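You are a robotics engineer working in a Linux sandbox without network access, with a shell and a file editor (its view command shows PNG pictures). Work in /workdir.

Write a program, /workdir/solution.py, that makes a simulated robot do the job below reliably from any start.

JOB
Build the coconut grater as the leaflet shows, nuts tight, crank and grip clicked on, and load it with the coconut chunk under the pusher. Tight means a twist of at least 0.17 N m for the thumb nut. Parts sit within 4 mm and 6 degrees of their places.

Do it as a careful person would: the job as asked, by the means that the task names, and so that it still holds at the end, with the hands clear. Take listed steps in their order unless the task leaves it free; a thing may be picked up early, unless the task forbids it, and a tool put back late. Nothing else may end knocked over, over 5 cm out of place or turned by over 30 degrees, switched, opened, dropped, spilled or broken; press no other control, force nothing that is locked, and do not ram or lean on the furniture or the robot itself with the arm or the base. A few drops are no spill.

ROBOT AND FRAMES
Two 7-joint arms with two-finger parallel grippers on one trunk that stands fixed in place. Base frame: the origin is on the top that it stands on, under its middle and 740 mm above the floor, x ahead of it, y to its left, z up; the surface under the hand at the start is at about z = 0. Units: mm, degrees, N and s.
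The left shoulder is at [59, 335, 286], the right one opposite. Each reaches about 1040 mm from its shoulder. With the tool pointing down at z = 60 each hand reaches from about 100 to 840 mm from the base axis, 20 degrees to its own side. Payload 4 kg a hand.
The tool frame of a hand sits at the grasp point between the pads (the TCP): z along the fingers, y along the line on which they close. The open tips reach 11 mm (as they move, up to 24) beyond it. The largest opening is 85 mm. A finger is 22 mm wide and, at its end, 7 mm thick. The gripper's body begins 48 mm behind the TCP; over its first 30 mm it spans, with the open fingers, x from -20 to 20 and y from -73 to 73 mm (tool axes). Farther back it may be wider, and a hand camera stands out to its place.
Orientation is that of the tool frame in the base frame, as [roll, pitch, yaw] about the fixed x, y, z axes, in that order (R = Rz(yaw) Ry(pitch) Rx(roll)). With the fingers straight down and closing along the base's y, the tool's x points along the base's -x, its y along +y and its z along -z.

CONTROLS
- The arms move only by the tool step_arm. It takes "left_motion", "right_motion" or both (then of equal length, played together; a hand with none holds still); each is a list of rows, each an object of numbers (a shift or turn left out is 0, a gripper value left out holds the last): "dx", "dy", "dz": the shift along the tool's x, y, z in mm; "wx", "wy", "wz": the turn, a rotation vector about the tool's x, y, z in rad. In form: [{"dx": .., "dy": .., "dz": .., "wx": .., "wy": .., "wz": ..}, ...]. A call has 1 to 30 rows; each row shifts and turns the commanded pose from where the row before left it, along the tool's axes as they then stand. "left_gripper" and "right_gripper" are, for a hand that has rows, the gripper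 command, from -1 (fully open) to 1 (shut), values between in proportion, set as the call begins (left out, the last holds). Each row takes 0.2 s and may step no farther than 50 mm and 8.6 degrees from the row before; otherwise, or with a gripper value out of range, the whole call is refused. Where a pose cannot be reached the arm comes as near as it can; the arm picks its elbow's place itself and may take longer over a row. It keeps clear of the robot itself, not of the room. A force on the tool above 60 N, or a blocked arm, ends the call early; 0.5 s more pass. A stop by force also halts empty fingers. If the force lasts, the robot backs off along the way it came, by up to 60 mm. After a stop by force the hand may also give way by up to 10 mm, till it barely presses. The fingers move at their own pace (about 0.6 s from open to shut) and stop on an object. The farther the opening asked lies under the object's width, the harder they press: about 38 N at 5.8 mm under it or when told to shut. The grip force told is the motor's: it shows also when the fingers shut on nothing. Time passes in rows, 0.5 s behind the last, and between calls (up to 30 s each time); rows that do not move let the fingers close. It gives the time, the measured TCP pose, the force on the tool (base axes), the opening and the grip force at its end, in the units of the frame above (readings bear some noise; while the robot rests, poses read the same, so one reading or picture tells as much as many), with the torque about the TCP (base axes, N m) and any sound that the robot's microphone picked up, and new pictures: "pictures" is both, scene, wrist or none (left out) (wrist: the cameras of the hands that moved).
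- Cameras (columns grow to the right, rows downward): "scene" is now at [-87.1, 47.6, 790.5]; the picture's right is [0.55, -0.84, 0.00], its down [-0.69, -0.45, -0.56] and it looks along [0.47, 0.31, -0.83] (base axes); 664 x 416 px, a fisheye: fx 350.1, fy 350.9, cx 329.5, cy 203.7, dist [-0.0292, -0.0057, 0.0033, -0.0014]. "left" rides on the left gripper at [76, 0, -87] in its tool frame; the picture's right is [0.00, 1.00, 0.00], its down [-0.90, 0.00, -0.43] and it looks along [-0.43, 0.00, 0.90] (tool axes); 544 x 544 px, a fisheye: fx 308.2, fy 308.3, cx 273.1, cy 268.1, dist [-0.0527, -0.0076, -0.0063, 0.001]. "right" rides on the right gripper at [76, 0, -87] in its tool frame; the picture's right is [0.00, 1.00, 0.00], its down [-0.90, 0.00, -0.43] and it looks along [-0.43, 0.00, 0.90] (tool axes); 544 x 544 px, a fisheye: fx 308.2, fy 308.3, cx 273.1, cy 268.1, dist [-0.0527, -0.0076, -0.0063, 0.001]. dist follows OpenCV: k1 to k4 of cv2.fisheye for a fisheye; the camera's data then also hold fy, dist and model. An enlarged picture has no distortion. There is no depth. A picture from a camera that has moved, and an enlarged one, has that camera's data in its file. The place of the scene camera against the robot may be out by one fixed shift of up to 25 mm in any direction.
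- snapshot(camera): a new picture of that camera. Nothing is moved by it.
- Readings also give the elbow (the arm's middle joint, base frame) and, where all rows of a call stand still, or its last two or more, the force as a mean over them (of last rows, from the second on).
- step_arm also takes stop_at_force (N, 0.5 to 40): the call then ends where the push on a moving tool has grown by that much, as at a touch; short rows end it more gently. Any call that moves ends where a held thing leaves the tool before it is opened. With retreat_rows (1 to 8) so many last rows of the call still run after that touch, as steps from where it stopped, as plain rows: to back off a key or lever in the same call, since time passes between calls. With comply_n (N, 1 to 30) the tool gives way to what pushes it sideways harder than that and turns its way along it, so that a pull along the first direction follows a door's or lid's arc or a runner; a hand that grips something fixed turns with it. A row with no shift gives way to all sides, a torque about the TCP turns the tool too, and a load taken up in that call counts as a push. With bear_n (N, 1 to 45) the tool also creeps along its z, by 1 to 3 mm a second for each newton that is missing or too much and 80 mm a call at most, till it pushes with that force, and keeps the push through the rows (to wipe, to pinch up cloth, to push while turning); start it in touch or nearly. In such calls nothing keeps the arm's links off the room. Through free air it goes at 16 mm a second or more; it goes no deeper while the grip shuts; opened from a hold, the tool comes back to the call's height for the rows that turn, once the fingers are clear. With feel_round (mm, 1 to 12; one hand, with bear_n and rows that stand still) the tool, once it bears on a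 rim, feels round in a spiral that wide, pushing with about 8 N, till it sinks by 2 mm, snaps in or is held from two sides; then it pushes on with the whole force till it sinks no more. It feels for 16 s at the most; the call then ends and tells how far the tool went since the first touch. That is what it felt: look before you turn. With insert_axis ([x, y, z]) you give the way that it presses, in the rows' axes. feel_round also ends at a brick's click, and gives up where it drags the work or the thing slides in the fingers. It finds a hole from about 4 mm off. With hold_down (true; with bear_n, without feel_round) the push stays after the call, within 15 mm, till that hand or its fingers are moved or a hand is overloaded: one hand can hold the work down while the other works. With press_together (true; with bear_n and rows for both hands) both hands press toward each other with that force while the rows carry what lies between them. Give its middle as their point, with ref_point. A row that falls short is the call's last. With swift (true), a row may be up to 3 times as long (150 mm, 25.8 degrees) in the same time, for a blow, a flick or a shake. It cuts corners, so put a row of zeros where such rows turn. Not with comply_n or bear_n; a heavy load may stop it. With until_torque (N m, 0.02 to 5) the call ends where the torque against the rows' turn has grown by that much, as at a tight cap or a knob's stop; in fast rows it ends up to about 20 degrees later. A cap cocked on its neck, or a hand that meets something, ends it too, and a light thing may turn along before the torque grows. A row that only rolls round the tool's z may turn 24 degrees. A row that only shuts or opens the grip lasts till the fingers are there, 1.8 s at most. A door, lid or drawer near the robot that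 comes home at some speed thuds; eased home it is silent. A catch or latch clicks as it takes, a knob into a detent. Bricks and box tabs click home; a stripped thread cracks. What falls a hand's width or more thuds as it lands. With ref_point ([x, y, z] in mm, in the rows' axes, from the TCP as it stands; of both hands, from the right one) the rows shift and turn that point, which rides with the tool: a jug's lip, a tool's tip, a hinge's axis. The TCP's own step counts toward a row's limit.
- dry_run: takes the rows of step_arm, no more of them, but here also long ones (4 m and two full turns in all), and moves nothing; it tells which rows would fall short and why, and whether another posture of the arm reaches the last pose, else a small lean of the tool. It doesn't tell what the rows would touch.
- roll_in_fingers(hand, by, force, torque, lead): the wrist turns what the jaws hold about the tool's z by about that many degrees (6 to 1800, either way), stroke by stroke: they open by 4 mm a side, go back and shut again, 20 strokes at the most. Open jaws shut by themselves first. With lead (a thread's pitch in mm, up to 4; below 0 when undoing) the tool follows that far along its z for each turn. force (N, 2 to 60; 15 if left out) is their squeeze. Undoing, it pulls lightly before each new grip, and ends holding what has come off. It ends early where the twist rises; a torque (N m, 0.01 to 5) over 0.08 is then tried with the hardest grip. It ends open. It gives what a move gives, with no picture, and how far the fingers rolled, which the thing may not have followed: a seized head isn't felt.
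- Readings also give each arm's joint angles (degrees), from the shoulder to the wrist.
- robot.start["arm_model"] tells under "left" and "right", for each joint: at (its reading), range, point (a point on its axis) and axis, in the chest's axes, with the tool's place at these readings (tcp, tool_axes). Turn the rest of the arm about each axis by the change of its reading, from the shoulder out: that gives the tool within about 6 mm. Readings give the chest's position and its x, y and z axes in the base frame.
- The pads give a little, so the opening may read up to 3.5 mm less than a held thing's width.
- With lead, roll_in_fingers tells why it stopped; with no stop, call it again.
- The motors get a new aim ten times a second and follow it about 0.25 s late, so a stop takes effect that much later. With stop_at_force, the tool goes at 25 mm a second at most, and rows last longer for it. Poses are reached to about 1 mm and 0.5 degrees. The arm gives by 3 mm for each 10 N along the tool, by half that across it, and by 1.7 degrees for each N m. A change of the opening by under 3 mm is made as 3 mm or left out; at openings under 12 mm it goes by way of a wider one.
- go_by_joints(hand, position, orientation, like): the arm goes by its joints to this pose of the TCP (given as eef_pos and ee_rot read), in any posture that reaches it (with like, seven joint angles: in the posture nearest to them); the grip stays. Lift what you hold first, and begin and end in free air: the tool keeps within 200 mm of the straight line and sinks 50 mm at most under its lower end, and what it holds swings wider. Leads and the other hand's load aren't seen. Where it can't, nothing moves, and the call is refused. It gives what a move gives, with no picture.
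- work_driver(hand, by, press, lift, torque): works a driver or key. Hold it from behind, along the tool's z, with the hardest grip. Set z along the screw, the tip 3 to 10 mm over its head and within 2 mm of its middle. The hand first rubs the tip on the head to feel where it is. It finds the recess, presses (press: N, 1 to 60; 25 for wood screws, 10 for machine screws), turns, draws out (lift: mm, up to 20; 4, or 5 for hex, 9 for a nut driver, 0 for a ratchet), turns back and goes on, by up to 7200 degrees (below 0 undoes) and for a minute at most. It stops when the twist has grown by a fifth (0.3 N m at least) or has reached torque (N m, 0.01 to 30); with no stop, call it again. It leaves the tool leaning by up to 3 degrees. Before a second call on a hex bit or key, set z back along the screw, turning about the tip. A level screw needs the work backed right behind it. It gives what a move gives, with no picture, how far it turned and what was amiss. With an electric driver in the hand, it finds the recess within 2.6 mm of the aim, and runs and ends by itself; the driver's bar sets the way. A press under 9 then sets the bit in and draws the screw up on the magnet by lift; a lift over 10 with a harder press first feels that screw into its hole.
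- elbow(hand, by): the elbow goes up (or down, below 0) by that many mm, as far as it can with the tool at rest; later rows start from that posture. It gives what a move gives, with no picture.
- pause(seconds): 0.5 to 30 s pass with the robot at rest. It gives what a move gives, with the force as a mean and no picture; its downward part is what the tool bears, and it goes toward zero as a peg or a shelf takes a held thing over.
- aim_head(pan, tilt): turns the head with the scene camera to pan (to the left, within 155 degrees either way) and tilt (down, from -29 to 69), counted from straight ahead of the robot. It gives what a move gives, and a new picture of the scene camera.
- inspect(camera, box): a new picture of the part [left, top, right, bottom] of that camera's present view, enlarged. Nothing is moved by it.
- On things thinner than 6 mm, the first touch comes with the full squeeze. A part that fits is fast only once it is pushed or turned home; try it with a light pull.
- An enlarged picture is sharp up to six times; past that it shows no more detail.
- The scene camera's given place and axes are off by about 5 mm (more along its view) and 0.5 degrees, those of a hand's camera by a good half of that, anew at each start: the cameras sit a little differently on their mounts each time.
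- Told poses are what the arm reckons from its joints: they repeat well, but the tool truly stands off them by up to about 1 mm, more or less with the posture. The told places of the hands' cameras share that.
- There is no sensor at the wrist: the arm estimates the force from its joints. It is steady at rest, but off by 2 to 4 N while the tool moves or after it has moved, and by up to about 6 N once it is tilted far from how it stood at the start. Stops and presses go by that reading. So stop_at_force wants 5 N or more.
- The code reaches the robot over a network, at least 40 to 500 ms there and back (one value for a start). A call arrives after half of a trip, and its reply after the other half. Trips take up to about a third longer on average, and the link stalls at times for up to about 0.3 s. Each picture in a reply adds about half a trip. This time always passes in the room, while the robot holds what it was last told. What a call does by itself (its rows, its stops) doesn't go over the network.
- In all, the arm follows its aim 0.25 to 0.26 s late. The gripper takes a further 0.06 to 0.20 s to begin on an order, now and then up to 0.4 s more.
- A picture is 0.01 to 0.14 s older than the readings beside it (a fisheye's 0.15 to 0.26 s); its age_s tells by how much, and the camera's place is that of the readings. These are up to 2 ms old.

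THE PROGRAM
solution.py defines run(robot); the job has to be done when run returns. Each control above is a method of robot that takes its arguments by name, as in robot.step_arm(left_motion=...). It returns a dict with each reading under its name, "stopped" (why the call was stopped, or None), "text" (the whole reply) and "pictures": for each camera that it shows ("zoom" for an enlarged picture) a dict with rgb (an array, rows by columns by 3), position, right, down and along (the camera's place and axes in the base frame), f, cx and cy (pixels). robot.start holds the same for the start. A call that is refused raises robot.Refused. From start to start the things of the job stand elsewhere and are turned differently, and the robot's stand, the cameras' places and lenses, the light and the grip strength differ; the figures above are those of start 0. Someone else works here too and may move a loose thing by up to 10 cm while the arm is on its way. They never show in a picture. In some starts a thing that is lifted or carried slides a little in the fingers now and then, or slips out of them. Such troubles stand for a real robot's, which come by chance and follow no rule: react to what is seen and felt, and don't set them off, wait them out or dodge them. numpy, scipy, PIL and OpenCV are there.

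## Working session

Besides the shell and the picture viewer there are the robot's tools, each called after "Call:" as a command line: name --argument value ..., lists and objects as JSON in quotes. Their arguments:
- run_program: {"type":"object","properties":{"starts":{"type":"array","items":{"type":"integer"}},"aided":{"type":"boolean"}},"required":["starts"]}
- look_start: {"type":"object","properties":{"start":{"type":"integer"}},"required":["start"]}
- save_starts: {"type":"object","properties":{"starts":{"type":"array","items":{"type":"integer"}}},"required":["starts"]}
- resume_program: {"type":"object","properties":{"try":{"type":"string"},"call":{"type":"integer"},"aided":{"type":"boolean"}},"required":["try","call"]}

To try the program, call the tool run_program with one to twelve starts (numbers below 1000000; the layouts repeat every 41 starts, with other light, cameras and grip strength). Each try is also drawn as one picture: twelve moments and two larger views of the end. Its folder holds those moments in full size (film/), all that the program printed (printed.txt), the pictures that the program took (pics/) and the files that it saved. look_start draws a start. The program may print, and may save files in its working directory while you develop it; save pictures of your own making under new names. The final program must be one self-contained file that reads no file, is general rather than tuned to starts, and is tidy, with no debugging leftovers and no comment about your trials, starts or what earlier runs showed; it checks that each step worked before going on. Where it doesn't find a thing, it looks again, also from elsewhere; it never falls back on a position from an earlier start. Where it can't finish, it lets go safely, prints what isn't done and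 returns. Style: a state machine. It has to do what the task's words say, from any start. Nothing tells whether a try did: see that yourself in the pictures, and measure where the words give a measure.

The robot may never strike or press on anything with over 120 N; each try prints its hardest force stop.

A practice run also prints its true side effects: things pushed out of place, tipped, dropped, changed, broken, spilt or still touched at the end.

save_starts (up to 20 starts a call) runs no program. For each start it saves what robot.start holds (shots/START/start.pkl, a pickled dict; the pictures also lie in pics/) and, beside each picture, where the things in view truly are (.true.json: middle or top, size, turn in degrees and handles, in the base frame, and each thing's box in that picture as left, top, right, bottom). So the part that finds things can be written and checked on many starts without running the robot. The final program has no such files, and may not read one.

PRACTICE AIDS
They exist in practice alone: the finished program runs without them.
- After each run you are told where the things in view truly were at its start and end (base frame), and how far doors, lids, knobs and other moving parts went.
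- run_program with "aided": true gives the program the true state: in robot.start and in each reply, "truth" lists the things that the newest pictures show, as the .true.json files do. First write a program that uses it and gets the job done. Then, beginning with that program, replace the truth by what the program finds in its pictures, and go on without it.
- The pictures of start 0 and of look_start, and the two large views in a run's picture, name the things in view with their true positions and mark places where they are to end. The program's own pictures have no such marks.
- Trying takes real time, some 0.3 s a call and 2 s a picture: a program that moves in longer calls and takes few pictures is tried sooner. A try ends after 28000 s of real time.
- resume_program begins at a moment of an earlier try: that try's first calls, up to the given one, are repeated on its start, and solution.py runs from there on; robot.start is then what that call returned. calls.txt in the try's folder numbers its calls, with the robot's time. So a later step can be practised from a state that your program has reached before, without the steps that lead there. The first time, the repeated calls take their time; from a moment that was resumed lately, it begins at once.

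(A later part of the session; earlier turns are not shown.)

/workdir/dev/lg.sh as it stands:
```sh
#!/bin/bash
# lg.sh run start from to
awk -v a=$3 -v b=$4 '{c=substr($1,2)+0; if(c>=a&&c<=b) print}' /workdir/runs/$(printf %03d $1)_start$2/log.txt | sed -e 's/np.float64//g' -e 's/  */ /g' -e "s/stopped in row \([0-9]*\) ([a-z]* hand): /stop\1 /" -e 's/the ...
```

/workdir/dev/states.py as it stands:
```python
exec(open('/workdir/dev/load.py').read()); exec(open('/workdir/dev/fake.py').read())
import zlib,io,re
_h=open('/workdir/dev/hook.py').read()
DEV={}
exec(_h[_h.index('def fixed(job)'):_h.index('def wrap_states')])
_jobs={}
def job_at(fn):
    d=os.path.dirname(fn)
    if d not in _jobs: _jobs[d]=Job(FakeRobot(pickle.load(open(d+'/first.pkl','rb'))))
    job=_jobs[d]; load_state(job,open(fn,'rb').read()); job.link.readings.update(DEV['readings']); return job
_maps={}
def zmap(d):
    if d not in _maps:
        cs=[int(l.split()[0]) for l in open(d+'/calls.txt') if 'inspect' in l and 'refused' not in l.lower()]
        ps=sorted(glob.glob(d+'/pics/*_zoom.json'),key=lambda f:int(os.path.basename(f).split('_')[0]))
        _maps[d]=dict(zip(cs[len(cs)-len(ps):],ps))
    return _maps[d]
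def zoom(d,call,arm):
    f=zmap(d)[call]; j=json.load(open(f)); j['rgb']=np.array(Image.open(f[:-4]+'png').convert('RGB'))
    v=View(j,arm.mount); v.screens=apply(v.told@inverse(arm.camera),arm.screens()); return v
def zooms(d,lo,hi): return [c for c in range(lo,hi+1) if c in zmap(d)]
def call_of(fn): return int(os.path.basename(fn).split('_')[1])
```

```bash
cd /workdir; sed -n 1,330p src/k_job.py
```

```text
# ----------------------------------------------------------------------------
# The job, as a state machine.
# ----------------------------------------------------------------------------

class State(Enum):
    START = auto()
    SURVEY = auto()
    SEARCH = auto()
    STUDY = auto()
    MAP = auto()
    CHOOSE = auto()
    APPROACH = auto()
    NUDGE = auto()
    GRASP = auto()
    SHIFT_BASE = auto()
    LIFT = auto()
    CARRY = auto()
    SET_DOWN = auto()
    STEADY = auto()
    ALIGN = auto()
    INSERT = auto()
    SCREW = auto()
    CLICK = auto()
    RELEASE = auto()
    VERIFY = auto()
    GO_TO_CRANK = auto()
    TURN_CRANK = auto()
    RECOVER = auto()
    FINISH = auto()
    DONE = auto()


class Job:
    MOST_MISHAPS = 30
    NUT_TORQUE = 0.24

    def __init__(self, robot):
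        self.scene = Scene()
        self.body = Body(robot, self.scene)
        self.scout = Scout(self.body, self.scene)
        self.link, self.arms = self.body.link, self.body.arms
        self.part = self.plan = self.home = self.free_force = self.base_goal = self.helper = None
        self.plans = []
        self.mishaps = self.turnings = 0

    def run(self, state=State.START):
        while state is not State.DONE:
            try:
                state = getattr(self, state.name.lower())()
            except Exception as mishap:
                print(f'{state.name.lower()}: {mishap}')
                self.mishaps += 1
                excess = self.mishaps - self.MOST_MISHAPS
                state = State.RECOVER if excess < 4 else State.FINISH if excess < 7 else State.DONE
        left = [part.kind.label for part in self.scene.parts if not part.fitted]
        print('Not done: ' + ', '.join(left) if left else 'The grater is built and loaded.')

    @property
    def arm(self):
        return self.plan.arm

    # ----- What the states share -----

    def sight(self, view, part, guess, spread, laden=False):
        """Looks for a part near a guess, if laden with all that is fitted on it; tells how well it matches."""
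        group, kind = (self.scene.group(part), self.scene.appearance(part)) if laden else ([part], part.kind)
        frame = guess if part.fitted and part.host else None
        found, score = locate([self.scene.screened(view, *group)], kind.shape, guess, spread, frame)
        if score > 0.55 * part.kind.par:
            self.scene.move(part, found)
        return score / part.kind.par

    def sight_seated(self, view, part, slack=0.0):
        """Looks for a fitted part within its play on its seat; the crank may also stand at another angle."""
        spread = (*np.maximum(part.play[:5], slack), 0 if part.kind.turned else max(part.play[5], slack))
        if part.swings and not self.sight_swing(view, part):
            return 0.0
        return self.sight(view, part, part.target @ turn(Z, part.swung if part.swings else 0), spread, True)

    def sight_swing(self, view, crank):
        """Looks for the crank's handle at every angle that it may have; tells whether one of them stands out."""
        shape = self.scene.appearance(crank).shape.about(self.scene.grip.peg_middle, 38)
        view = self.scene.screened(view, *self.scene.group(crank))
        tried = [locate([view], shape, T, (0.8, 0.8, 1.2, 0, 0, 4), T, seeds=1) for T in crank.swing_range()]
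        found, score = max(tried, key=lambda entry: entry[1])
        clear = score > max([0.45] + [other + 0.1 for T, other in tried if gap(T, found)[1] > 18])
        if clear:
            self.scene.move(crank, found)
        return clear

    def sight_peg(self, arm, part):
        """Looks closely at the peg that the part goes onto, and sets the host by it; tells how well it matches."""
        host = part.host
        view = arm.look(apply(host.pose, part.peg_middle + part.peg * np.array([X, -X, Y, -Y, Z, -Z])))
        freedom = ((0.6, 0.6, 1.2, 0, 0, 2), host.pose) if host.swings else ((1.5, 1.5, 0.4, 0, 0, 0), None)
        found, score = locate([self.scene.screened(view, host)], host.kind.shape.about(part.peg_middle, part.peg), host.pose, *freedom)
        if score > 0.5:
            self.scene.move(host, found)
        return score

    def sight_hold(self, view):
        """Finds how the part lies in the fingers; tells whether that is still near enough to the grasp meant.

        A tip that would swing along the line of sight is taken to be where it was gripped, until it misses its hole.
        """
        part, arm = self.part, self.arm
        if not self.holding():
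            raise Mishap(f'the {part.kind.label} has left the fingers')
        part.pose = arm.tool @ part.held
        view = self.scene.screened(view, part)
        pinch, shape, tip = arm.tool @ shift(0, 0, tip_reach(arm.width) - 8), part.kind.shape, part.kind.tip
        end = apply(part.pose, tip[0] if tip else shape.middle)
        blind = bool(tip) and abs(unit(np.cross(pinch[:3, 1], end - pinch[:3, 3])) @ unit(end - view.eye)) > 0.91
        found, score = locate([view], shape, part.pose, (1.5, 0.7, 1, 1, 0.2 if blind else 2, 1), pinch)
        if score < 0.85 * part.kind.par:
            slid, better = locate([view], shape, part.pose, (6, 0.7, 7, 1, 17, 1), pinch, seeds=6)
            found = slid if better > score + 0.08 else found
        if tip:
            tipped, score = locate([view], shape.about(*tip), found, (0.15, 0.7, 0.15, 0.7, 0.2 if blind else 5, 0.7), pinch)
            found = tipped if score > 0.6 else found
        part.pose, part.held = found, inverse(arm.tool) @ found
        arm.load = cover(part.kind.solids, part.held)
        distance, angle = gap(pinch, found @ self.plan.grasp.tool @ inverse(arm.tool) @ pinch)
        return distance < 4.5 and angle < 9 and not (blind and part.misses)

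    def holding(self):
        return self.arm.width > max(self.plan.grasp.width - 4, 2) and self.arm.reading('grip_force') > 5

    def let_go(self, lean=np.zeros(3)):
        """Opens the fingers where they are, or leaning by so much on the part, and draws them back."""
        arm, tool = self.arm, moved(self.arm.tool, lean)
        arm.follow(paced(arm.aim, tool, 4) + [tool])
        arm.set_jaws(self.plan.grasp.opening)
        self.part.held, arm.load, arm.way_out = None, np.zeros((0, 4)), [tool @ LOOK]
        arm.glide(tool @ shift(0, 0, -30), stride=10)
        arm.glide(tool @ LOOK)
        arm.way_out = []

    def let_go_of_chute(self):
        if self.helper:
            arm, grasp, self.helper = self.helper.arm, self.helper.grasp, None
            tool = self.scene.hood.ideal @ grasp.tool
            if gap(arm.tool, tool)[0] < 15:
                arm.follow(paced(arm.aim, tool, 4) + [tool])
            arm.set_jaws(grasp.opening)
            arm.back_out()

    def push_on(self, most):
        """Pushes the part one step harder, giving way to the sides and rocking it so that it cannot jam.

        Tells whether the push is still under the most, and the part's seat has not given way.
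        """
        part, arm, way = self.part, self.arm, self.part.inward
        force = arm.force - self.free_force
        push = -force @ way
        if push > most or (arm.tool - self.home)[:3, 3] @ way > 13:
            return False
        sideways = force + push * way
        sideways *= 0.2 * max(1 - 3 / max(np.linalg.norm(sideways), 1), 0)
        aim = pose(arm.aim[:3, 3] + 2.5 * way + sideways, (self.home @ inverse(arm.tool) @ arm.aim)[:3, :3])
        pivot, sway = part.held @ shift(0, 0, part.travel / 2), np.radians(np.clip(push / 8, 0, 3))
        rocks = [aim @ pivot @ from_twist(sway * np.array([0, 0, 0, c, 0.5 * s, 1.5 * s])) @ inverse(pivot)
                 for c, s, _ in map(level, range(0, 361, 45))]
        return not arm.follow([aim] + (rocks if push > 10 else []) + [aim] * 3)

    def lead_round(self):
        """Leads the crank's handle round to where it hangs, and on by as much as a stiff crank lags behind."""
        arm, crank, offsets = self.arm, self.scene.grip.host, handle_arc(self.scene.grip)
        arc = [moved(arm.aim, offset - offsets[0]) for offset in offsets]
        rows = [T for A, B in zip(arc, arc[1:]) for T in paced(A, B, 4.5)]
        if not arm.follow(rows + rows[-1:], stop_at_force=35) and self.holding():
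            onward = unit(offsets[-1] - offsets[-2])
            beyond = moved(arm.aim, onward * np.clip(-arm.force @ onward - 1.5, 0, 10))
            arm.follow(paced(arm.aim, beyond, 3) + [beyond])
            self.scene.move(crank, crank.pose @ turn(Z, -crank.swung))

    def lose(self, part):
        part.lost, part.trace, self.scout.sightings = True, part.middle, []

    def fail(self, what):
        self.part.failures.append((self.arm.side, self.plan.grasp))
        raise Mishap(f'the {self.part.kind.label} {what}')

    # ----- Finding the parts -----

    def start(self):
        """Parks the arms, finds how their cameras sit, and from them the table's edges."""
        ys = [arm.tool[1, 3] for arm in self.arms]
        self.scene.furnish(np.linspace(min(-425, ys[1] - 90), max(442, ys[0] + 90), 6), np.full(6, 490.0))
        if not self.body.park_both():
            raise Mishap('the arms find no way to their rests')
        for arm in self.arms:
            if arm.width < OPEN - 2:
                arm.set_jaws(OPEN)
            if not (arm.calibrate() or arm.calibrate()):
                print(f'the {arm.side} camera is used as told')
        self.scene.furnish(*table_edges([self.scout.overview(arm) for arm in self.arms]))
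        return State.SURVEY

    def survey(self):
        """Looks over the whole table for the parts, and for how high everything else stands."""
        overviews = [self.scout.look_over(target, 470, Z) for target in self.scene.lookouts]
        if sum(overview is not None for overview in overviews) < 5:
            raise Mishap('the table cannot be looked over')
        self.scene.heights = heights([overview for overview in overviews if overview], self.scene.area)
        self.scout.assign()
        return State.CHOOSE

    def search(self):
        """Looks for a missing part: where it was last, on the plate, then all over the table, from above and aslant."""
        scene, scout = self.scene, self.scout
        part = next(part for part in scene.parts if part.lost)
        slants = [Z, apply(turn(X, 30), Z), apply(turn(X, -30), Z)]
        places, first = scene.lookouts, []
        if part.trace is not None:
            last = np.append(part.trace[:2], 20)
            places = sorted(places, key=lambda place: np.linalg.norm(place - last))
            first = [partial(scout.look_over, last, 420, slant, True) for slant in slants[:2]]
        looks = [partial(scout.look_over, place, 430, slant, part.trace is not None or slant is not Z)
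                 for slant in slants for place in places]
        if first and scene.base.known:
            sides = [partial(scout.look_over_plate, scene.base.pose[:3, :3] @ (0.3, side, 1.4)) for side in (-1, 1)]
            looks = sides + looks if np.linalg.norm(last - scene.base.middle) < 230 else looks + sides
            if part is scene.due and np.linalg.norm((apply(part.target, part.kind.shape.middle) - last)[:2]) < 45:
                first.insert(1, partial(scout.look_at_seat, part))
        for look in first + looks:
            if scout.assign() or not part.lost:
                return State.CHOOSE
            look()
        return State.CHOOSE if scout.assign() else State.FINISH

    def study(self):
        doubtful = [part for part in self.scene.parts if part.doubtful]
        part = min(doubtful, key=lambda p: min(np.linalg.norm(arm.tool[:3, 3] - p.middle) + 200 * arm.resting for arm in self.arms))
        genuine = self.scout.study(part)
        part.doubtful, part.rivals = False, []
        if not genuine:
            self.scene.decoys.append(Sighting(part.kind, part.pose))
            part.lost = True
            self.scene.sort_clutter()
            raise Mishap(f'what was taken for the {part.kind.label} is something else')
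        return State.CHOOSE

    def map(self):
        self.scene.due.mapped = True
        self.scout.map_round(self.scene.due)
        return State.CHOOSE

    # ----- Fetching -----

    def errands(self):
        """The parts that might be moved next, each with the plans for it, the most pressing first."""
        scene, due = self.scene, self.scene.due

        def fetch(parts):
            return ((part, Planner(scene, part, self.arms).fetch_plans()) for part in parts)

        if due is scene.parts[1] and not scene.base.checked:
            self.base_goal = better_base(scene, self.arms) if scene.base.moves < 2 else None
            scene.base.checked = True
        if self.base_goal is not None:
            yield from fetch(in_the_way(scene, self.base_goal) + [scene.base])
            self.base_goal = None
        yield from fetch(p for p in scene.parts if not (p.fitted or p is due or p.checked) and cornered(scene, p, self.arms))
        if not due.unreached:
            yield from fetch([due])
            yield from fetch(blockers(scene, due, self.arms))
        yield due, Planner(scene, due, self.arms).rescue_plans()
        if due.mapped:
            yield from fetch([due] * due.unreached + [p for p in neighbours(scene, due) if not p.moves])

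    def choose(self):
        if any(part.doubtful for part in self.scene.parts):
            return State.STUDY
        if any(part.lost for part in self.scene.parts):
            return State.SEARCH
        grip = self.scene.grip
        askew, tries = (4, 4) if grip.fitted else (10, 2)
        if grip.host.fitted and abs(grip.host.swung) > askew and self.turnings < tries:
            return State.GO_TO_CRANK
        for part, self.plans in self.errands() if self.scene.due else ():
            if self.plans:
                self.part = part
                return State.APPROACH
        return State.MAP if self.scene.due and not self.scene.due.mapped else State.FINISH

    def approach(self):
        for self.plan in self.plans:
            if self.body.reach(self.arm, self.plan.first):
                self.part.unreached = False
                return State.NUDGE if self.plan.grasp is SHUT else State.GRASP
            self.part.failures.append((self.arm.side, self.plan.grasp))
        self.part.unreached = not self.part.unreached
        raise Mishap(f'there is no way to the {self.part.kind.label}')

    def nudge(self):
        """Pushes a cornered part a short way out with the fingers shut."""
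        part, arm = self.part, self.arm
        _, start, end, _ = self.plan.path
        part.moves += 1
        self.lose(part)
        arm.set_jaws(0)
        arm.way_out = [arm.tool]
        arm.glide(start @ shift(0, 0, -45))
        if arm.feel(start, 8) and gap(arm.tool, start)[0] > 3:
            self.fail('or something beside it met the fingers')
        arm.feel(end, 12, 4)
        part.pose = moved(part.pose, (arm.tool - start)[:3, 3])
        arm.way_out = [between(arm.tool, start, [0.1])[0] @ LOOK]
        arm.back_out()
        return State.CHOOSE

    def grasp(self):
        """Closes in on the part in two steps, looking before each, and grips it."""
        part, arm, grasp = self.part, self.arm, self.plan.grasp
        arm.set_jaws(grasp.opening)
        arm.way_out = [arm.tool]
        for slack, least in ((4, 0.66), (1.2, 0.55)):
            if self.sight(arm.look(part.corners()), part, part.pose, on_table(part.kind, part.pose, slack, 1.3 * slack)) < least:
                self.lose(part)
                self.fail('is not where it was')
            tool = part.pose @ self.plan.turned @ grasp.tool
            if slack > 2:
                arm.glide(tool @ shift(0, 0, -45))
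        if arm.feel(tool, 10) and gap(arm.tool, tool)[0] > 2:
            self.lose(part)
            self.fail('or something beside it met the fingers')
        arm.set_jaws(grasp.width - 3 if part.kind.delicate else 0)
        if not self.holding():
            arm.follow([arm.aim] * 2)
```

```bash
cd /workdir; sed -n 330,620p src/k_job.py
```

```text
            arm.follow([arm.aim] * 2)
        if not self.holding() or arm.width > grasp.width + (4 if grasp.fitting else 10):
            self.lose(part)
            self.fail('is not between the fingers')
        if part is self.scene.base:
            return State.SHIFT_BASE
        arm.way_out = [moved(arm.aim, (self.plan.path[2] - self.plan.path[1])[:3, 3])]
        part.pose = part.pose @ self.plan.turned
        part.held = inverse(arm.tool) @ part.pose
        arm.load = cover(part.kind.solids, part.held)
        return State.LIFT

    def shift_base(self):
        """Slides the base a little, to where there is room for the crank."""
        base, arm = self.part, self.arm
        goal = self.base_goal @ inverse(base.pose) @ arm.aim
        arm.follow(paced(arm.aim, moved(arm.aim, 3 * Z), 2) + paced(moved(arm.aim, 3 * Z), moved(goal, 3 * Z), 4) + [goal] * 2)
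        self.scene.move(base, self.base_goal)
        self.base_goal, base.doubtful = None, True
        base.moves += 1
        self.let_go()
        self.sight(arm.look(base.corners()), base, base.pose, (14, 14, 0, 0, 0, 8))
        for part in self.scene.parts:
            part.checked = False
        return State.CHOOSE

    def lift(self):
        top = self.arm.way_out[0]
        self.arm.glide(between(self.arm.aim, top, [0.2])[0], stride=8)
        self.arm.glide(top)
        self.arm.way_out = []
        return State.CARRY

    def carry(self):
        """Takes the part over its seat, or over a free spot if it has to be gripped anew."""
        part, arm, grasp = self.part, self.arm, self.plan.grasp
        firm = self.sight_hold(arm.look(part.corners(arm.tool @ part.held)))
        fitting = grasp.fitting and firm and part.misses < 4 and self.scene.base.known and self.mishaps < self.MOST_MISHAPS
        for plan in Planner(self.scene, part, self.arms).carry_plans(arm, replace(grasp, tool=inverse(part.held), fitting=fitting)):
            if self.body.reach(arm, plan.first):
                self.plan = replace(plan, grasp=grasp)
                return State.SET_DOWN if plan.spot is not None else State.STEADY if plan.helper else State.ALIGN
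        part.misses += 2
        self.fail('cannot be carried on')

    def set_down(self):
        part, arm = self.part, self.arm
        before = part.held
        self.sight_hold(arm.look(part.corners(arm.tool @ part.held)))
        if gap(before, part.held)[1] > 8:
            return State.CARRY
        spot = self.plan.spot @ self.plan.turned
        tool = spot @ inverse(part.held)
        arm.way_out = [arm.tool]
        arm.glide(moved(tool, 25 * Z))
        arm.feel(moved(tool, -2 * Z), 7, 3.5)
        part.pose, part.checked, part.misses = spot, False, 0
        part.moves += 1
        self.let_go()
        if self.sight(arm.look(part.corners()), part, spot, on_table(part.kind, spot, 6, 10)) < 0.66:
            self.lose(part)
        return State.CHOOSE if self.mishaps < self.MOST_MISHAPS and part.moves < 10 else State.FINISH

    # ----- Fitting -----

    def steady(self):
        """The other hand grips the chute, which squares the grater's head, and bears down on it."""
        plan, base = self.plan.helper, self.scene.base
        arm = plan.arm
        if not self.body.travel(arm, plan.first):
            self.fail('leaves the other hand no way to the chute')
        arm.set_jaws(plan.grasp.opening)
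        self.sight_base(arm)
        tool = self.scene.hood.ideal @ plan.grasp.tool
        self.helper, arm.way_out = plan, [arm.tool]
        arm.glide(tool @ shift(0, 0, -45))
        if arm.feel(tool, 10) and gap(arm.tool, tool)[0] > 4:
            raise Mishap('the fingers met the chute')
        arm.set_jaws(0)
        if abs(arm.width - plan.grasp.width) > 4:
            raise Mishap('the chute is not between the fingers')
        arm.follow([moved(tool, -depth * Z) for depth in (2, 4, 6, 8, 8)])
        return State.TURN_CRANK if self.part.fitted else State.ALIGN

    def sight_base(self, arm):
        """Checks that the grater stands where it did, and follows it if it has slid; tells how well it matches."""
        base = self.scene.base
        view = arm.look(base.corners())
        merit = self.sight(view, base, base.pose, base.play)
        if merit < 0.55 and self.sight(view, base, base.pose, (12, 12, 0, 0, 0, 6), True) > 0.55:
            merit = self.sight(view, base, base.pose, base.play)
        return merit

    def align(self):
        """Finds how the part lies in the fingers and, from there or from close by, where its seat is."""
        part, arm, host, other = self.part, self.arm, self.part.host, self.body.other(self.arm)
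        held, target, hover = part.held, part.target, arm.aim
        if not self.sight_hold(arm.look(part.corners(arm.tool @ held))) or gap(held, part.held)[1] > 5:
            self.let_go_of_chute()
            return State.CARRY
        merits = [1.0 if self.helper else self.sight_base(arm)]
        if part.peg:
            arm.way_out = [hover]
            arm.glide(peek(arm, part, self.scene.around() + self.scene.built() + arm_solids(other, other.joints)))
            part.pose = arm.tool @ part.held
        view = arm.look(np.concatenate([host.extent(), part.corners(part.target)]))
        merits += [self.sight_seated(view, p) for p in host.lineage[1:]]
        merits.append(self.sight(view, host, host.pose, (0.7, 0.7, 0.3, 0.3, 0.3, 0 if host.kind.turned else 0.7)))
        if part.peg:
            self.sight_peg(arm, part)
            arm.glide(hover)
        if max(merits) < 0.55:
            self.lose(self.scene.base)
            raise Mishap('the grater is not where it was')
        if gap(target, part.target)[0] > 15:
            raise Mishap(f'the {host.kind.label} has moved')
        return State.INSERT

    def insert(self):
        """Feels the part into its seat; after two misses it aims a little aside, first along the line of sight."""
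        part, arm, way, base = self.part, self.arm, self.part.inward, self.scene.base
        across = unit(np.cross(way, part.target[:3, 3] - (arm.tool @ arm.camera)[:3, 3]))
        along = np.cross(across, way)
        aside = 1.4 * np.array([0 * way, 0 * way, along, -along, across, -across])[part.tries % 6]
        turned = self.plan.turned @ turn(Z, STROKE if part.fastening == 'screws' else 0)

        def path():
            self.home = moved(part.target @ turned @ inverse(part.held), aside)
            return fit_path(part, self.home)[:3]

        hover, before, end = path()
        arm.way_out = [hover]
        arm.glide(before)
        arm.way_out = [before, hover]
        if part.host is base:
            stood, part.pose = base.pose, arm.tool @ part.held
            if self.sight_base(arm) < 0.45 or gap(stood, base.pose)[0] > 8:
                raise Mishap('the base has moved')
            _, before, end = path()
        self.link.heard, self.free_force = '', arm.force
        near, beyond = moved(end, -3 * way), moved(end, (0 if part.fastening == 'drops' else 4) * way)
        rows = paced(arm.aim, before, 3) + paced(before, near, 2.5 if part.fastening == 'screws' else 3.5) + paced(near, beyond, 1.2)
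        arm.follow(rows, stop_at_force=8)
        short = (end - arm.tool)[:3, 3] @ way
        if not self.holding() or short > {'screws': 8, 'clicks': 6}.get(part.fastening, 5):
            part.misses, part.tries = part.misses + 1, part.tries + 1
            self.fail(f'stopped {short:.0f} mm short of its seat')
        if part.fastening == 'rests' and short > 0:
            arm.follow(paced(arm.aim, moved(arm.aim, (short + 0.5) * way), 1.5))
        return {'screws': State.SCREW, 'clicks': State.CLICK}.get(part.fastening, State.RELEASE)

    def screw(self):
        """Runs the nut down in light strokes that slip when it is snug, then tightens it to a measured twist."""
        part, arm, opening = self.part, self.arm, self.plan.grasp.width + 8
        height = (self.home - arm.tool)[:3, 3] @ part.inward
        square = moved(part.target @ self.plan.turned @ self.plan.grasp.tool, -part.inward * (height - 1.5))

        def at(*shares):
            return [square @ turn(Z, STROKE * share) for share in shares]

        arm.follow(paced(arm.aim, *at(-1), 2) + at(-1, -2 / 3, -1 / 3, 0, 1 / 3, 2 / 3, 1))
        for strokes in (43, 8, 8, 16):
            for _ in range(strokes):
                arm.follow(between(arm.aim, *at(-1), (0, 1 / 3, 2 / 3, 1)), opening)
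                arm.follow(at(-1, -1 / 3, 1 / 3, 1), self.plan.grasp.width - 2.5)
            arm.follow(at(1, 1 / 3, -1 / 3, -1, -1), opening)
            reply = self.link.call('roll_in_fingers', hand=arm.side, by=1.7 * STROKE, torque=self.NUT_TORQUE, lead=1)
            arm.aim = arm.tool
            tight = 'rose to the torque' in reply['text']
            if tight:
                break
        arm.glide(*at(0))
        if not tight:
            self.let_go()
            part.pose = moved(part.target, -part.inward * height)
            self.fail('does not get tight')
        return State.RELEASE

    def click(self):
        """Pushes harder step by step until the part snaps on; the grip then leads the crank to where it hangs."""
        part, arm = self.part, self.arm
        for _ in range(22):
            if 'snap' in self.link.heard or not self.push_on(46):
                break
        arm.follow(paced(arm.aim, self.home, 4) + [self.home] * 2)
        if 'snap' not in self.link.heard and not arm.feel(moved(self.home, -9 * part.inward), 8, 2):
            part.misses += 2
            self.fail('does not click on')
        if part.host.swings and 1.5 < abs(part.host.swung) < 15:
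            self.lead_round()
        return State.RELEASE

    def release(self):
        part = self.part
        part.pose = part.target @ (self.plan.turned if part.swings else np.eye(4))
        self.let_go(part.inward * (2 if part.fastening == 'slides' else 0))
        part.fitted = True
        self.let_go_of_chute()
        return State.VERIFY

    def seated(self, view):
        """Tells whether the picture shows the part on its seat."""
        part = self.part
        for p in part.host.lineage[1:]:
            self.sight_seated(view, p)
        return self.sight_seated(view, part, 1.5) > 0.6 and gap(part.pose, part.target)[0] < part.slack

    def verify(self):
        """Looks whether the part is on its seat: from where the hand is, then from above, then aslant."""
        part, arm = self.part, self.arm
        rise = 8 if part.fastening == 'drops' else 1.5
        for slant in (None, Z, *(part.host.pose[:3, :3] @ unit((1, side, rise)) for side in (1, -1))):
            arm = arm if slant is None else self.body.see(part.middle, 290, [slant])
            if arm and self.seated(arm.look(np.concatenate([part.extent(), part.host.extent()]))):
                return State.CHOOSE
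        part.fitted = False
        self.lose(part)
        self.fail('is not on its seat')

    def go_to_crank(self):
        self.part = self.scene.grip.host
        self.turnings += 1
        for self.plan in Planner(self.scene, self.part, self.arms).swing_plans():
            if self.body.reach(self.arm, self.plan.first):
                return State.STEADY
        return State.CHOOSE

    def turn_crank(self):
        """Takes the crank by its handle and leads it round till it hangs."""
        grip, crank, arm, grasp = self.scene.grip, self.part, self.arm, self.plan.grasp
        swung = crank.swung
        arm.set_jaws(grasp.opening)
        if self.seated(arm.look(np.concatenate([crank.extent(), crank.host.extent()]))) and abs(crank.swung - swung) < 10:
            tool = pose(grip.target[:3, 3], grip.ideal[:3, :3]) @ self.plan.turned @ grasp.tool
            arm.way_out = [arm.tool]
            arm.glide(tool @ shift(0, 0, -40))
            arm.feel(tool, 10)
            arm.set_jaws(grasp.width - 4)
            if self.holding():
                self.lead_round()
            self.let_go()
            self.seated(arm.look(np.concatenate([crank.extent(), crank.host.extent()])))
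        self.let_go_of_chute()
        return State.CHOOSE

    # ----- Mishaps, and the end -----

    def recover(self):
        """Gets the hands clear, and goes on with what is still held or else with a fresh look."""
        part = self.part
        for arm in self.arms:
            arm.aim = arm.tool
        if self.scene.heights is None:
            return State.START if self.mishaps < 3 else State.FINISH
        if part and part.held is not None and not self.holding():
            part.pose = moved(self.arm.tool @ part.held, -(self.arm.tool[2, 3] - 20) * Z)
            part.held, self.arm.load = None, np.zeros((0, 4))
            self.lose(part)
        if self.plan:
            if part.held is None:
                self.arm.set_jaws(self.plan.grasp.opening)
            if not self.arm.back_out() and part.held is not None:
                self.part.pose = self.arm.tool @ part.held
                self.let_go()
            self.let_go_of_chute()
        if part and part.held is not None:
            return State.CARRY
        return State.CHOOSE if self.mishaps < self.MOST_MISHAPS else State.FINISH

    def finish(self):
        """Lowers what is still held till it touches down, lets go of everything and parks the arms."""
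        self.let_go_of_chute()
        if self.part and self.part.held is not None:
            self.arm.feel(moved(self.arm.tool, -self.arm.tool[2, 3] * Z), 7)
            self.let_go()
        self.body.park_both()
        return State.DONE


def run(robot):
    Job(robot).run()
```

```bash
cd /workdir; cat dev/t63.py; export OMP_NUM_THREADS=1; ls runs/052_start52/state_* | head -40; ls runs/052_start68/state_* | head -60; dev/lg.sh 52 52 150 200 170 | head -60
```

```text
exec(open('/workdir/dev/states.py').read())
np.set_printoptions(precision=0,suppress=True,linewidth=200)
for fn in sys.argv[1:]:
    job=job_at(fn)
    for arm in job.arms:
        other=job.body.other(arm); solids=job.scene.around()+job.scene.built()+arm_solids(other,other.joints)
        print(arm.side,'resting',arm.resting,np.degrees(arm.joints),arm.tool[:3,3],'rest',np.degrees(arm.rest),arm.tool_at(arm.rest)[:3,3],'room here %.0f rest %.0f'%tuple(room_in(arm,np.array([arm.joints,arm.rest]),solids)[0]), 'shunned',len(arm.shunned))
        if not arm.resting:
            t=time.time(); w=route(arm,arm.joints,arm.rest,solids); print('   park',None if w is None else len(w),'%.1fs'%(time.time()-t))
    for part in job.errands():
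        plans=Planner(job.scene,part,job.arms).fetch_plans()
        if plans: break
    for p in plans[:2]:
        arm=p.arm; other=job.body.other(arm); solids=job.scene.around()+job.scene.built()+arm_solids(other,other.rest)
        w=route(arm,arm.joints,p.first,solids); print('   ',arm.side,None if w is None else len(w))
runs/052_start52/state_0068_CHOOSE.pkl
runs/052_start52/state_0068_STUDY.pkl
runs/052_start52/state_0071_CHOOSE.pkl
runs/052_start52/state_0071_STUDY.pkl
runs/052_start52/state_0073_CHOOSE.pkl
runs/052_start52/state_0073_STUDY.pkl
runs/052_start52/state_0076_CHOOSE.pkl
runs/052_start52/state_0076_STUDY.pkl
runs/052_start52/state_0078_CHOOSE.pkl
runs/052_start52/state_0079_GRASP.pkl
runs/052_start52/state_0087_CARRY.pkl
runs/052_start52/state_0090_ALIGN.pkl
runs/052_start52/state_0093_INSERT.pkl
runs/052_start52/state_0097_RELEASE.pkl
runs/052_start52/state_0101_VERIFY.pkl
runs/052_start52/state_0102_CHOOSE.pkl
runs/052_start52/state_0104_GRASP.pkl
runs/052_start52/state_0112_CARRY.pkl
runs/052_start52/state_0114_ALIGN.pkl
runs/052_start52/state_0117_INSERT.pkl
runs/052_start52/state_0121_RELEASE.pkl
runs/052_start52/state_0125_VERIFY.pkl
runs/052_start52/state_0126_CHOOSE.pkl
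runs/052_start52/state_0129_GRASP.pkl
runs/052_start52/state_0137_CARRY.pkl
runs/052_start52/state_0148_CHOOSE.pkl
runs/052_start52/state_0155_GRASP.pkl
runs/052_start52/state_0163_CARRY.pkl
runs/052_start52/state_0166_ALIGN.pkl
runs/052_start52/state_0169_INSERT.pkl
runs/052_start52/state_0172_RELEASE.pkl
runs/052_start52/state_0176_VERIFY.pkl
runs/052_start52/state_0177_CHOOSE.pkl
runs/052_start52/state_0177_RECOVER.pkl
runs/052_start52/state_0178_CHOOSE.pkl
runs/052_start52/state_0180_GRASP.pkl
runs/052_start52/state_0183_RECOVER.pkl
runs/052_start52/state_0185_CHOOSE.pkl
runs/052_start52/state_0185_RECOVER.pkl
runs/052_start52/state_0186_CHOOSE.pkl
runs/052_start68/state_0070_CHOOSE.pkl
runs/052_start68/state_0070_STUDY.pkl
runs/052_start68/state_0073_CHOOSE.pkl
runs/052_start68/state_0073_STUDY.pkl
runs/052_start68/state_0075_CHOOSE.pkl
runs/052_start68/state_0075_STUDY.pkl
runs/052_start68/state_0077_CHOOSE.pkl
runs/052_start68/state_0077_STUDY.pkl
runs/052_start68/state_0080_CHOOSE.pkl
runs/052_start68/state_0082_GRASP.pkl
runs/052_start68/state_0090_CARRY.pkl
runs/052_start68/state_0092_ALIGN.pkl
runs/052_start68/state_0095_INSERT.pkl
runs/052_start68/state_0098_RELEASE.pkl
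runs/052_start68/state_0102_VERIFY.pkl
runs/052_start68/state_0103_CHOOSE.pkl
runs/052_start68/state_0104_GRASP.pkl
runs/052_start68/state_0112_CARRY.pkl
runs/052_start68/state_0115_ALIGN.pkl
runs/052_start68/state_0118_INSERT.pkl
runs/052_start68/state_0122_RELEASE.pkl
runs/052_start68/state_0126_VERIFY.pkl
runs/052_start68/state_0127_CHOOSE.pkl
runs/052_start68/state_0129_RECOVER.pkl
runs/052_start68/state_0130_CHOOSE.pkl
runs/052_start68/state_0138_CHOOSE.pkl
runs/052_start68/state_0138_SEARCH.pkl
runs/052_start68/state_0143_CHOOSE.pkl
runs/052_start68/state_0143_STUDY.pkl
runs/052_start68/state_0148_RECOVER.pkl
runs/052_start68/state_0149_CHOOSE.pkl
runs/052_start68/state_0149_SEARCH.pkl
runs/052_start68/state_0152_CHOOSE.pkl
runs/052_start68/state_0152_STUDY.pkl
runs/052_start68/state_0154_CHOOSE.pkl
runs/052_start68/state_0156_RECOVER.pkl
runs/052_start68/state_0157_CHOOSE.pkl
runs/052_start68/state_0169_CHOOSE.pkl
runs/052_start68/state_0169_SEARCH.pkl
runs/052_start68/state_0177_CHOOSE.pkl
runs/052_start68/state_0177_STUDY.pkl
runs/052_start68/state_0180_CHOOSE.pkl
runs/052_start68/state_0182_RECOVER.pkl
runs/052_start68/state_0183_CHOOSE.pkl
runs/052_start68/state_0190_CHOOSE.pkl
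runs/052_start68/state_0190_SEARCH.pkl
runs/052_start68/state_0194_CHOOSE.pkl
runs/052_start68/state_0202_GRASP.pkl
runs/052_start68/state_0210_CARRY.pkl
runs/052_start68/state_0225_CHOOSE.pkl
runs/052_start68/state_0229_GRASP.pkl
runs/052_start68/state_0237_CARRY.pkl
runs/052_start68/state_0247_CHOOSE.pkl
runs/052_start68/state_0251_GRASP.pkl
runs/052_start68/state_0259_CARRY.pkl
runs/052_start68/state_0269_CHOOSE.pkl
runs/052_start68/state_0273_GRASP.pkl
runs/052_start68/state_0281_CARRY.pkl
runs/052_start68/state_0291_CHOOSE.pkl
runs/052_start68/state_0295_GRASP.pkl
[155 389s] GRASP lock pin right 14.7 [0.0, -0.0, -1.0]
[157 391s] locate pin 0.90 d[-1.1 -0.1 -0.1] r[ 0. 0. -0.1] err[-0.8 0.4 -0.3] y46.0 t0 #71
[159 393s] locate pin 0.89 d[-0.3 0.2 -0.2] r[ 0. 0. -0.] err[-1.1 0.5 -0.6] y46.0 t0 #72
[160 396s] step right 10 {'t_force': 10} [82.9, 141.2, 26.0] F [0.1, -0.9, 1.7] w 32.3 0.1 
[161 397s] step right 3 {'gripper': 1.0} [83.0, 141.2, 26.2] F [0.0, -1.2, 1.9] w 18.1 30.1 
[161 397s] LIFT lock pin 
[163 402s] CARRY lock pin 
[164 402s] locate pin 0.90 d[ 0.5 -0.4 -0.7] r[-0.4 0.4 0.2] err[-1.1 0.4 -1.3] y46.0 t0 #73
[164 402s] locate pinPEG 1.00 d[-0. -0.1 0. ] r[-0. 0. 0.2] err[-1.2 0.3 -1.3] y46.0 t0 #74
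[166 409s] ALIGN lock pin right 6.1 [0.0, -0.01, -1.0]
[167 409s] locate pin 0.89 d[-0.7 -0.1 -1.2] r[-0.4 -0. 0.2] err[ 0.1 0.1 -2. ] y-90.0 t0 #75
[167 409s] locate pinPEG 0.92 d[-0. -0.4 0. ] r[-0. -0. -0.2] err[ 0. -0.3 -2. ] y-90.0 t0 #76
[168 409s] locate base 0.91 d[ 0.3 -0.2 -0.4] r[ 0. -0. 0.3] err[ 0.5 -0.5 -0.3] y-90.0 t0 #77
[169 409s] locate base 0.86 d[-0.1 -0.1 -0.1] r[-0. 0. 0.1] err[ 0.4 -0.6 -0.4] y-90.0 t0 #78
[169 409s] INSERT lock pin 
[170 412s] lag [-0. 0.3 -0.1] 0.1 0.2 deg
[171 412s] locate base 0.83 d[ 0.2 -0.2 -0. ] r[-0. -0. -0.3] err[ 0.6 -0.8 -0.4] y-90.0 t0 #79
[172 417s] lag [-0. 0.3 -0.9] -4.3 0.4 deg
[172 417s] step right 23 {'t_force': 8} [334.6, 255.0, 50.4] F [-2.3, -0.5, -2.4] w 18.1 31.0 ['stop23 force
[172 417s] RELEASE lock pin 
[176 424s] VERIFY lock pin 
[177 424s] locate pin 0.84 d[ 0.2 0.1 -0.1] r[ 0.7 0. -0. ] err[ 1. -0.6 -0.6] y-90.0 t3 #80
[177 424s] CHOOSE 
[177 424s] APPROACH drum cradle 
[177 424s] !! approach: there is no way to the drum cradle
[177 424s] RECOVER drum cradle 
[178 427s] CHOOSE 
[178 427s] APPROACH drum cradle 
[180 444s] GRASP drum cradle right 1.2 [-0.05, 0.34, -0.94]
[182 445s] locate cradle 0.90 d[-0.3 0.8 0.1] r[0. 0. 0.] err[-1. -0.5 0.2] y-82.0 t0 #81
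[183 447s] !! grasp: the right arm did not get through
[183 447s] RECOVER drum cradle 
[185 452s] step right 12 {'t_force': 25} [219.7, 364.4, 120.5] F [0.3, -1.8, -0.3] w 53.1 0.0 
[185 452s] CHOOSE 
[185 452s] APPROACH drum cradle 
[185 452s] !! approach: there is no way to the drum cradle
[185 452s] RECOVER drum cradle 
[186 455s] CHOOSE 
[186 455s] APPROACH drum cradle 
[187 464s] GRASP drum cradle right 0.9 [-0.05, 0.33, -0.94]
[189 465s] locate cradle 0.90 d[ 0. 1.2 -0. ] r[ 0. 0. -0.4] err[-0.9 -0.3 0.2] y-83.0 t0 #82
[190 467s] !! grasp: the right arm did not get through
[190 467s] RECOVER drum cradle 
[192 472s] step right 12 {'t_force': 25} [219.8, 364.8, 119.6] F [0.6, -0.9, 0.2] w 53.1 0.0 
[192 472s] CHOOSE 
[192 472s] APPROACH drum cradle 
[194 486s] GRASP drum cradle right 14.0 [-0.56, 0.43, -0.71]
[196 487s] locate cradle 0.89 d[-0.4 0.9 0. ] r[ 0. 0. -0.4] err[-1.4 -0.4 0.2] y-83.0 t0 #83
[198 490s] locate cradle 0.90 d[-0.2 0.1 0.1] r[0. 0. 0.] err[-1.6 -0.3 0.3] y-83.0 t0 #84
[199 492s] step right 10 {'t_force': 10} [170.7, 392.2, 75.4] F [-0.3, -0.8, 1.6] w 19.9 0.0 
[200 494s] step right 3 {'gripper': 1.0} [170.9, 392.2, 75.8] F [-0.2, -0.7, 1.8] w 5.2 29.8 
[200 494s] LIFT drum cradle 
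```

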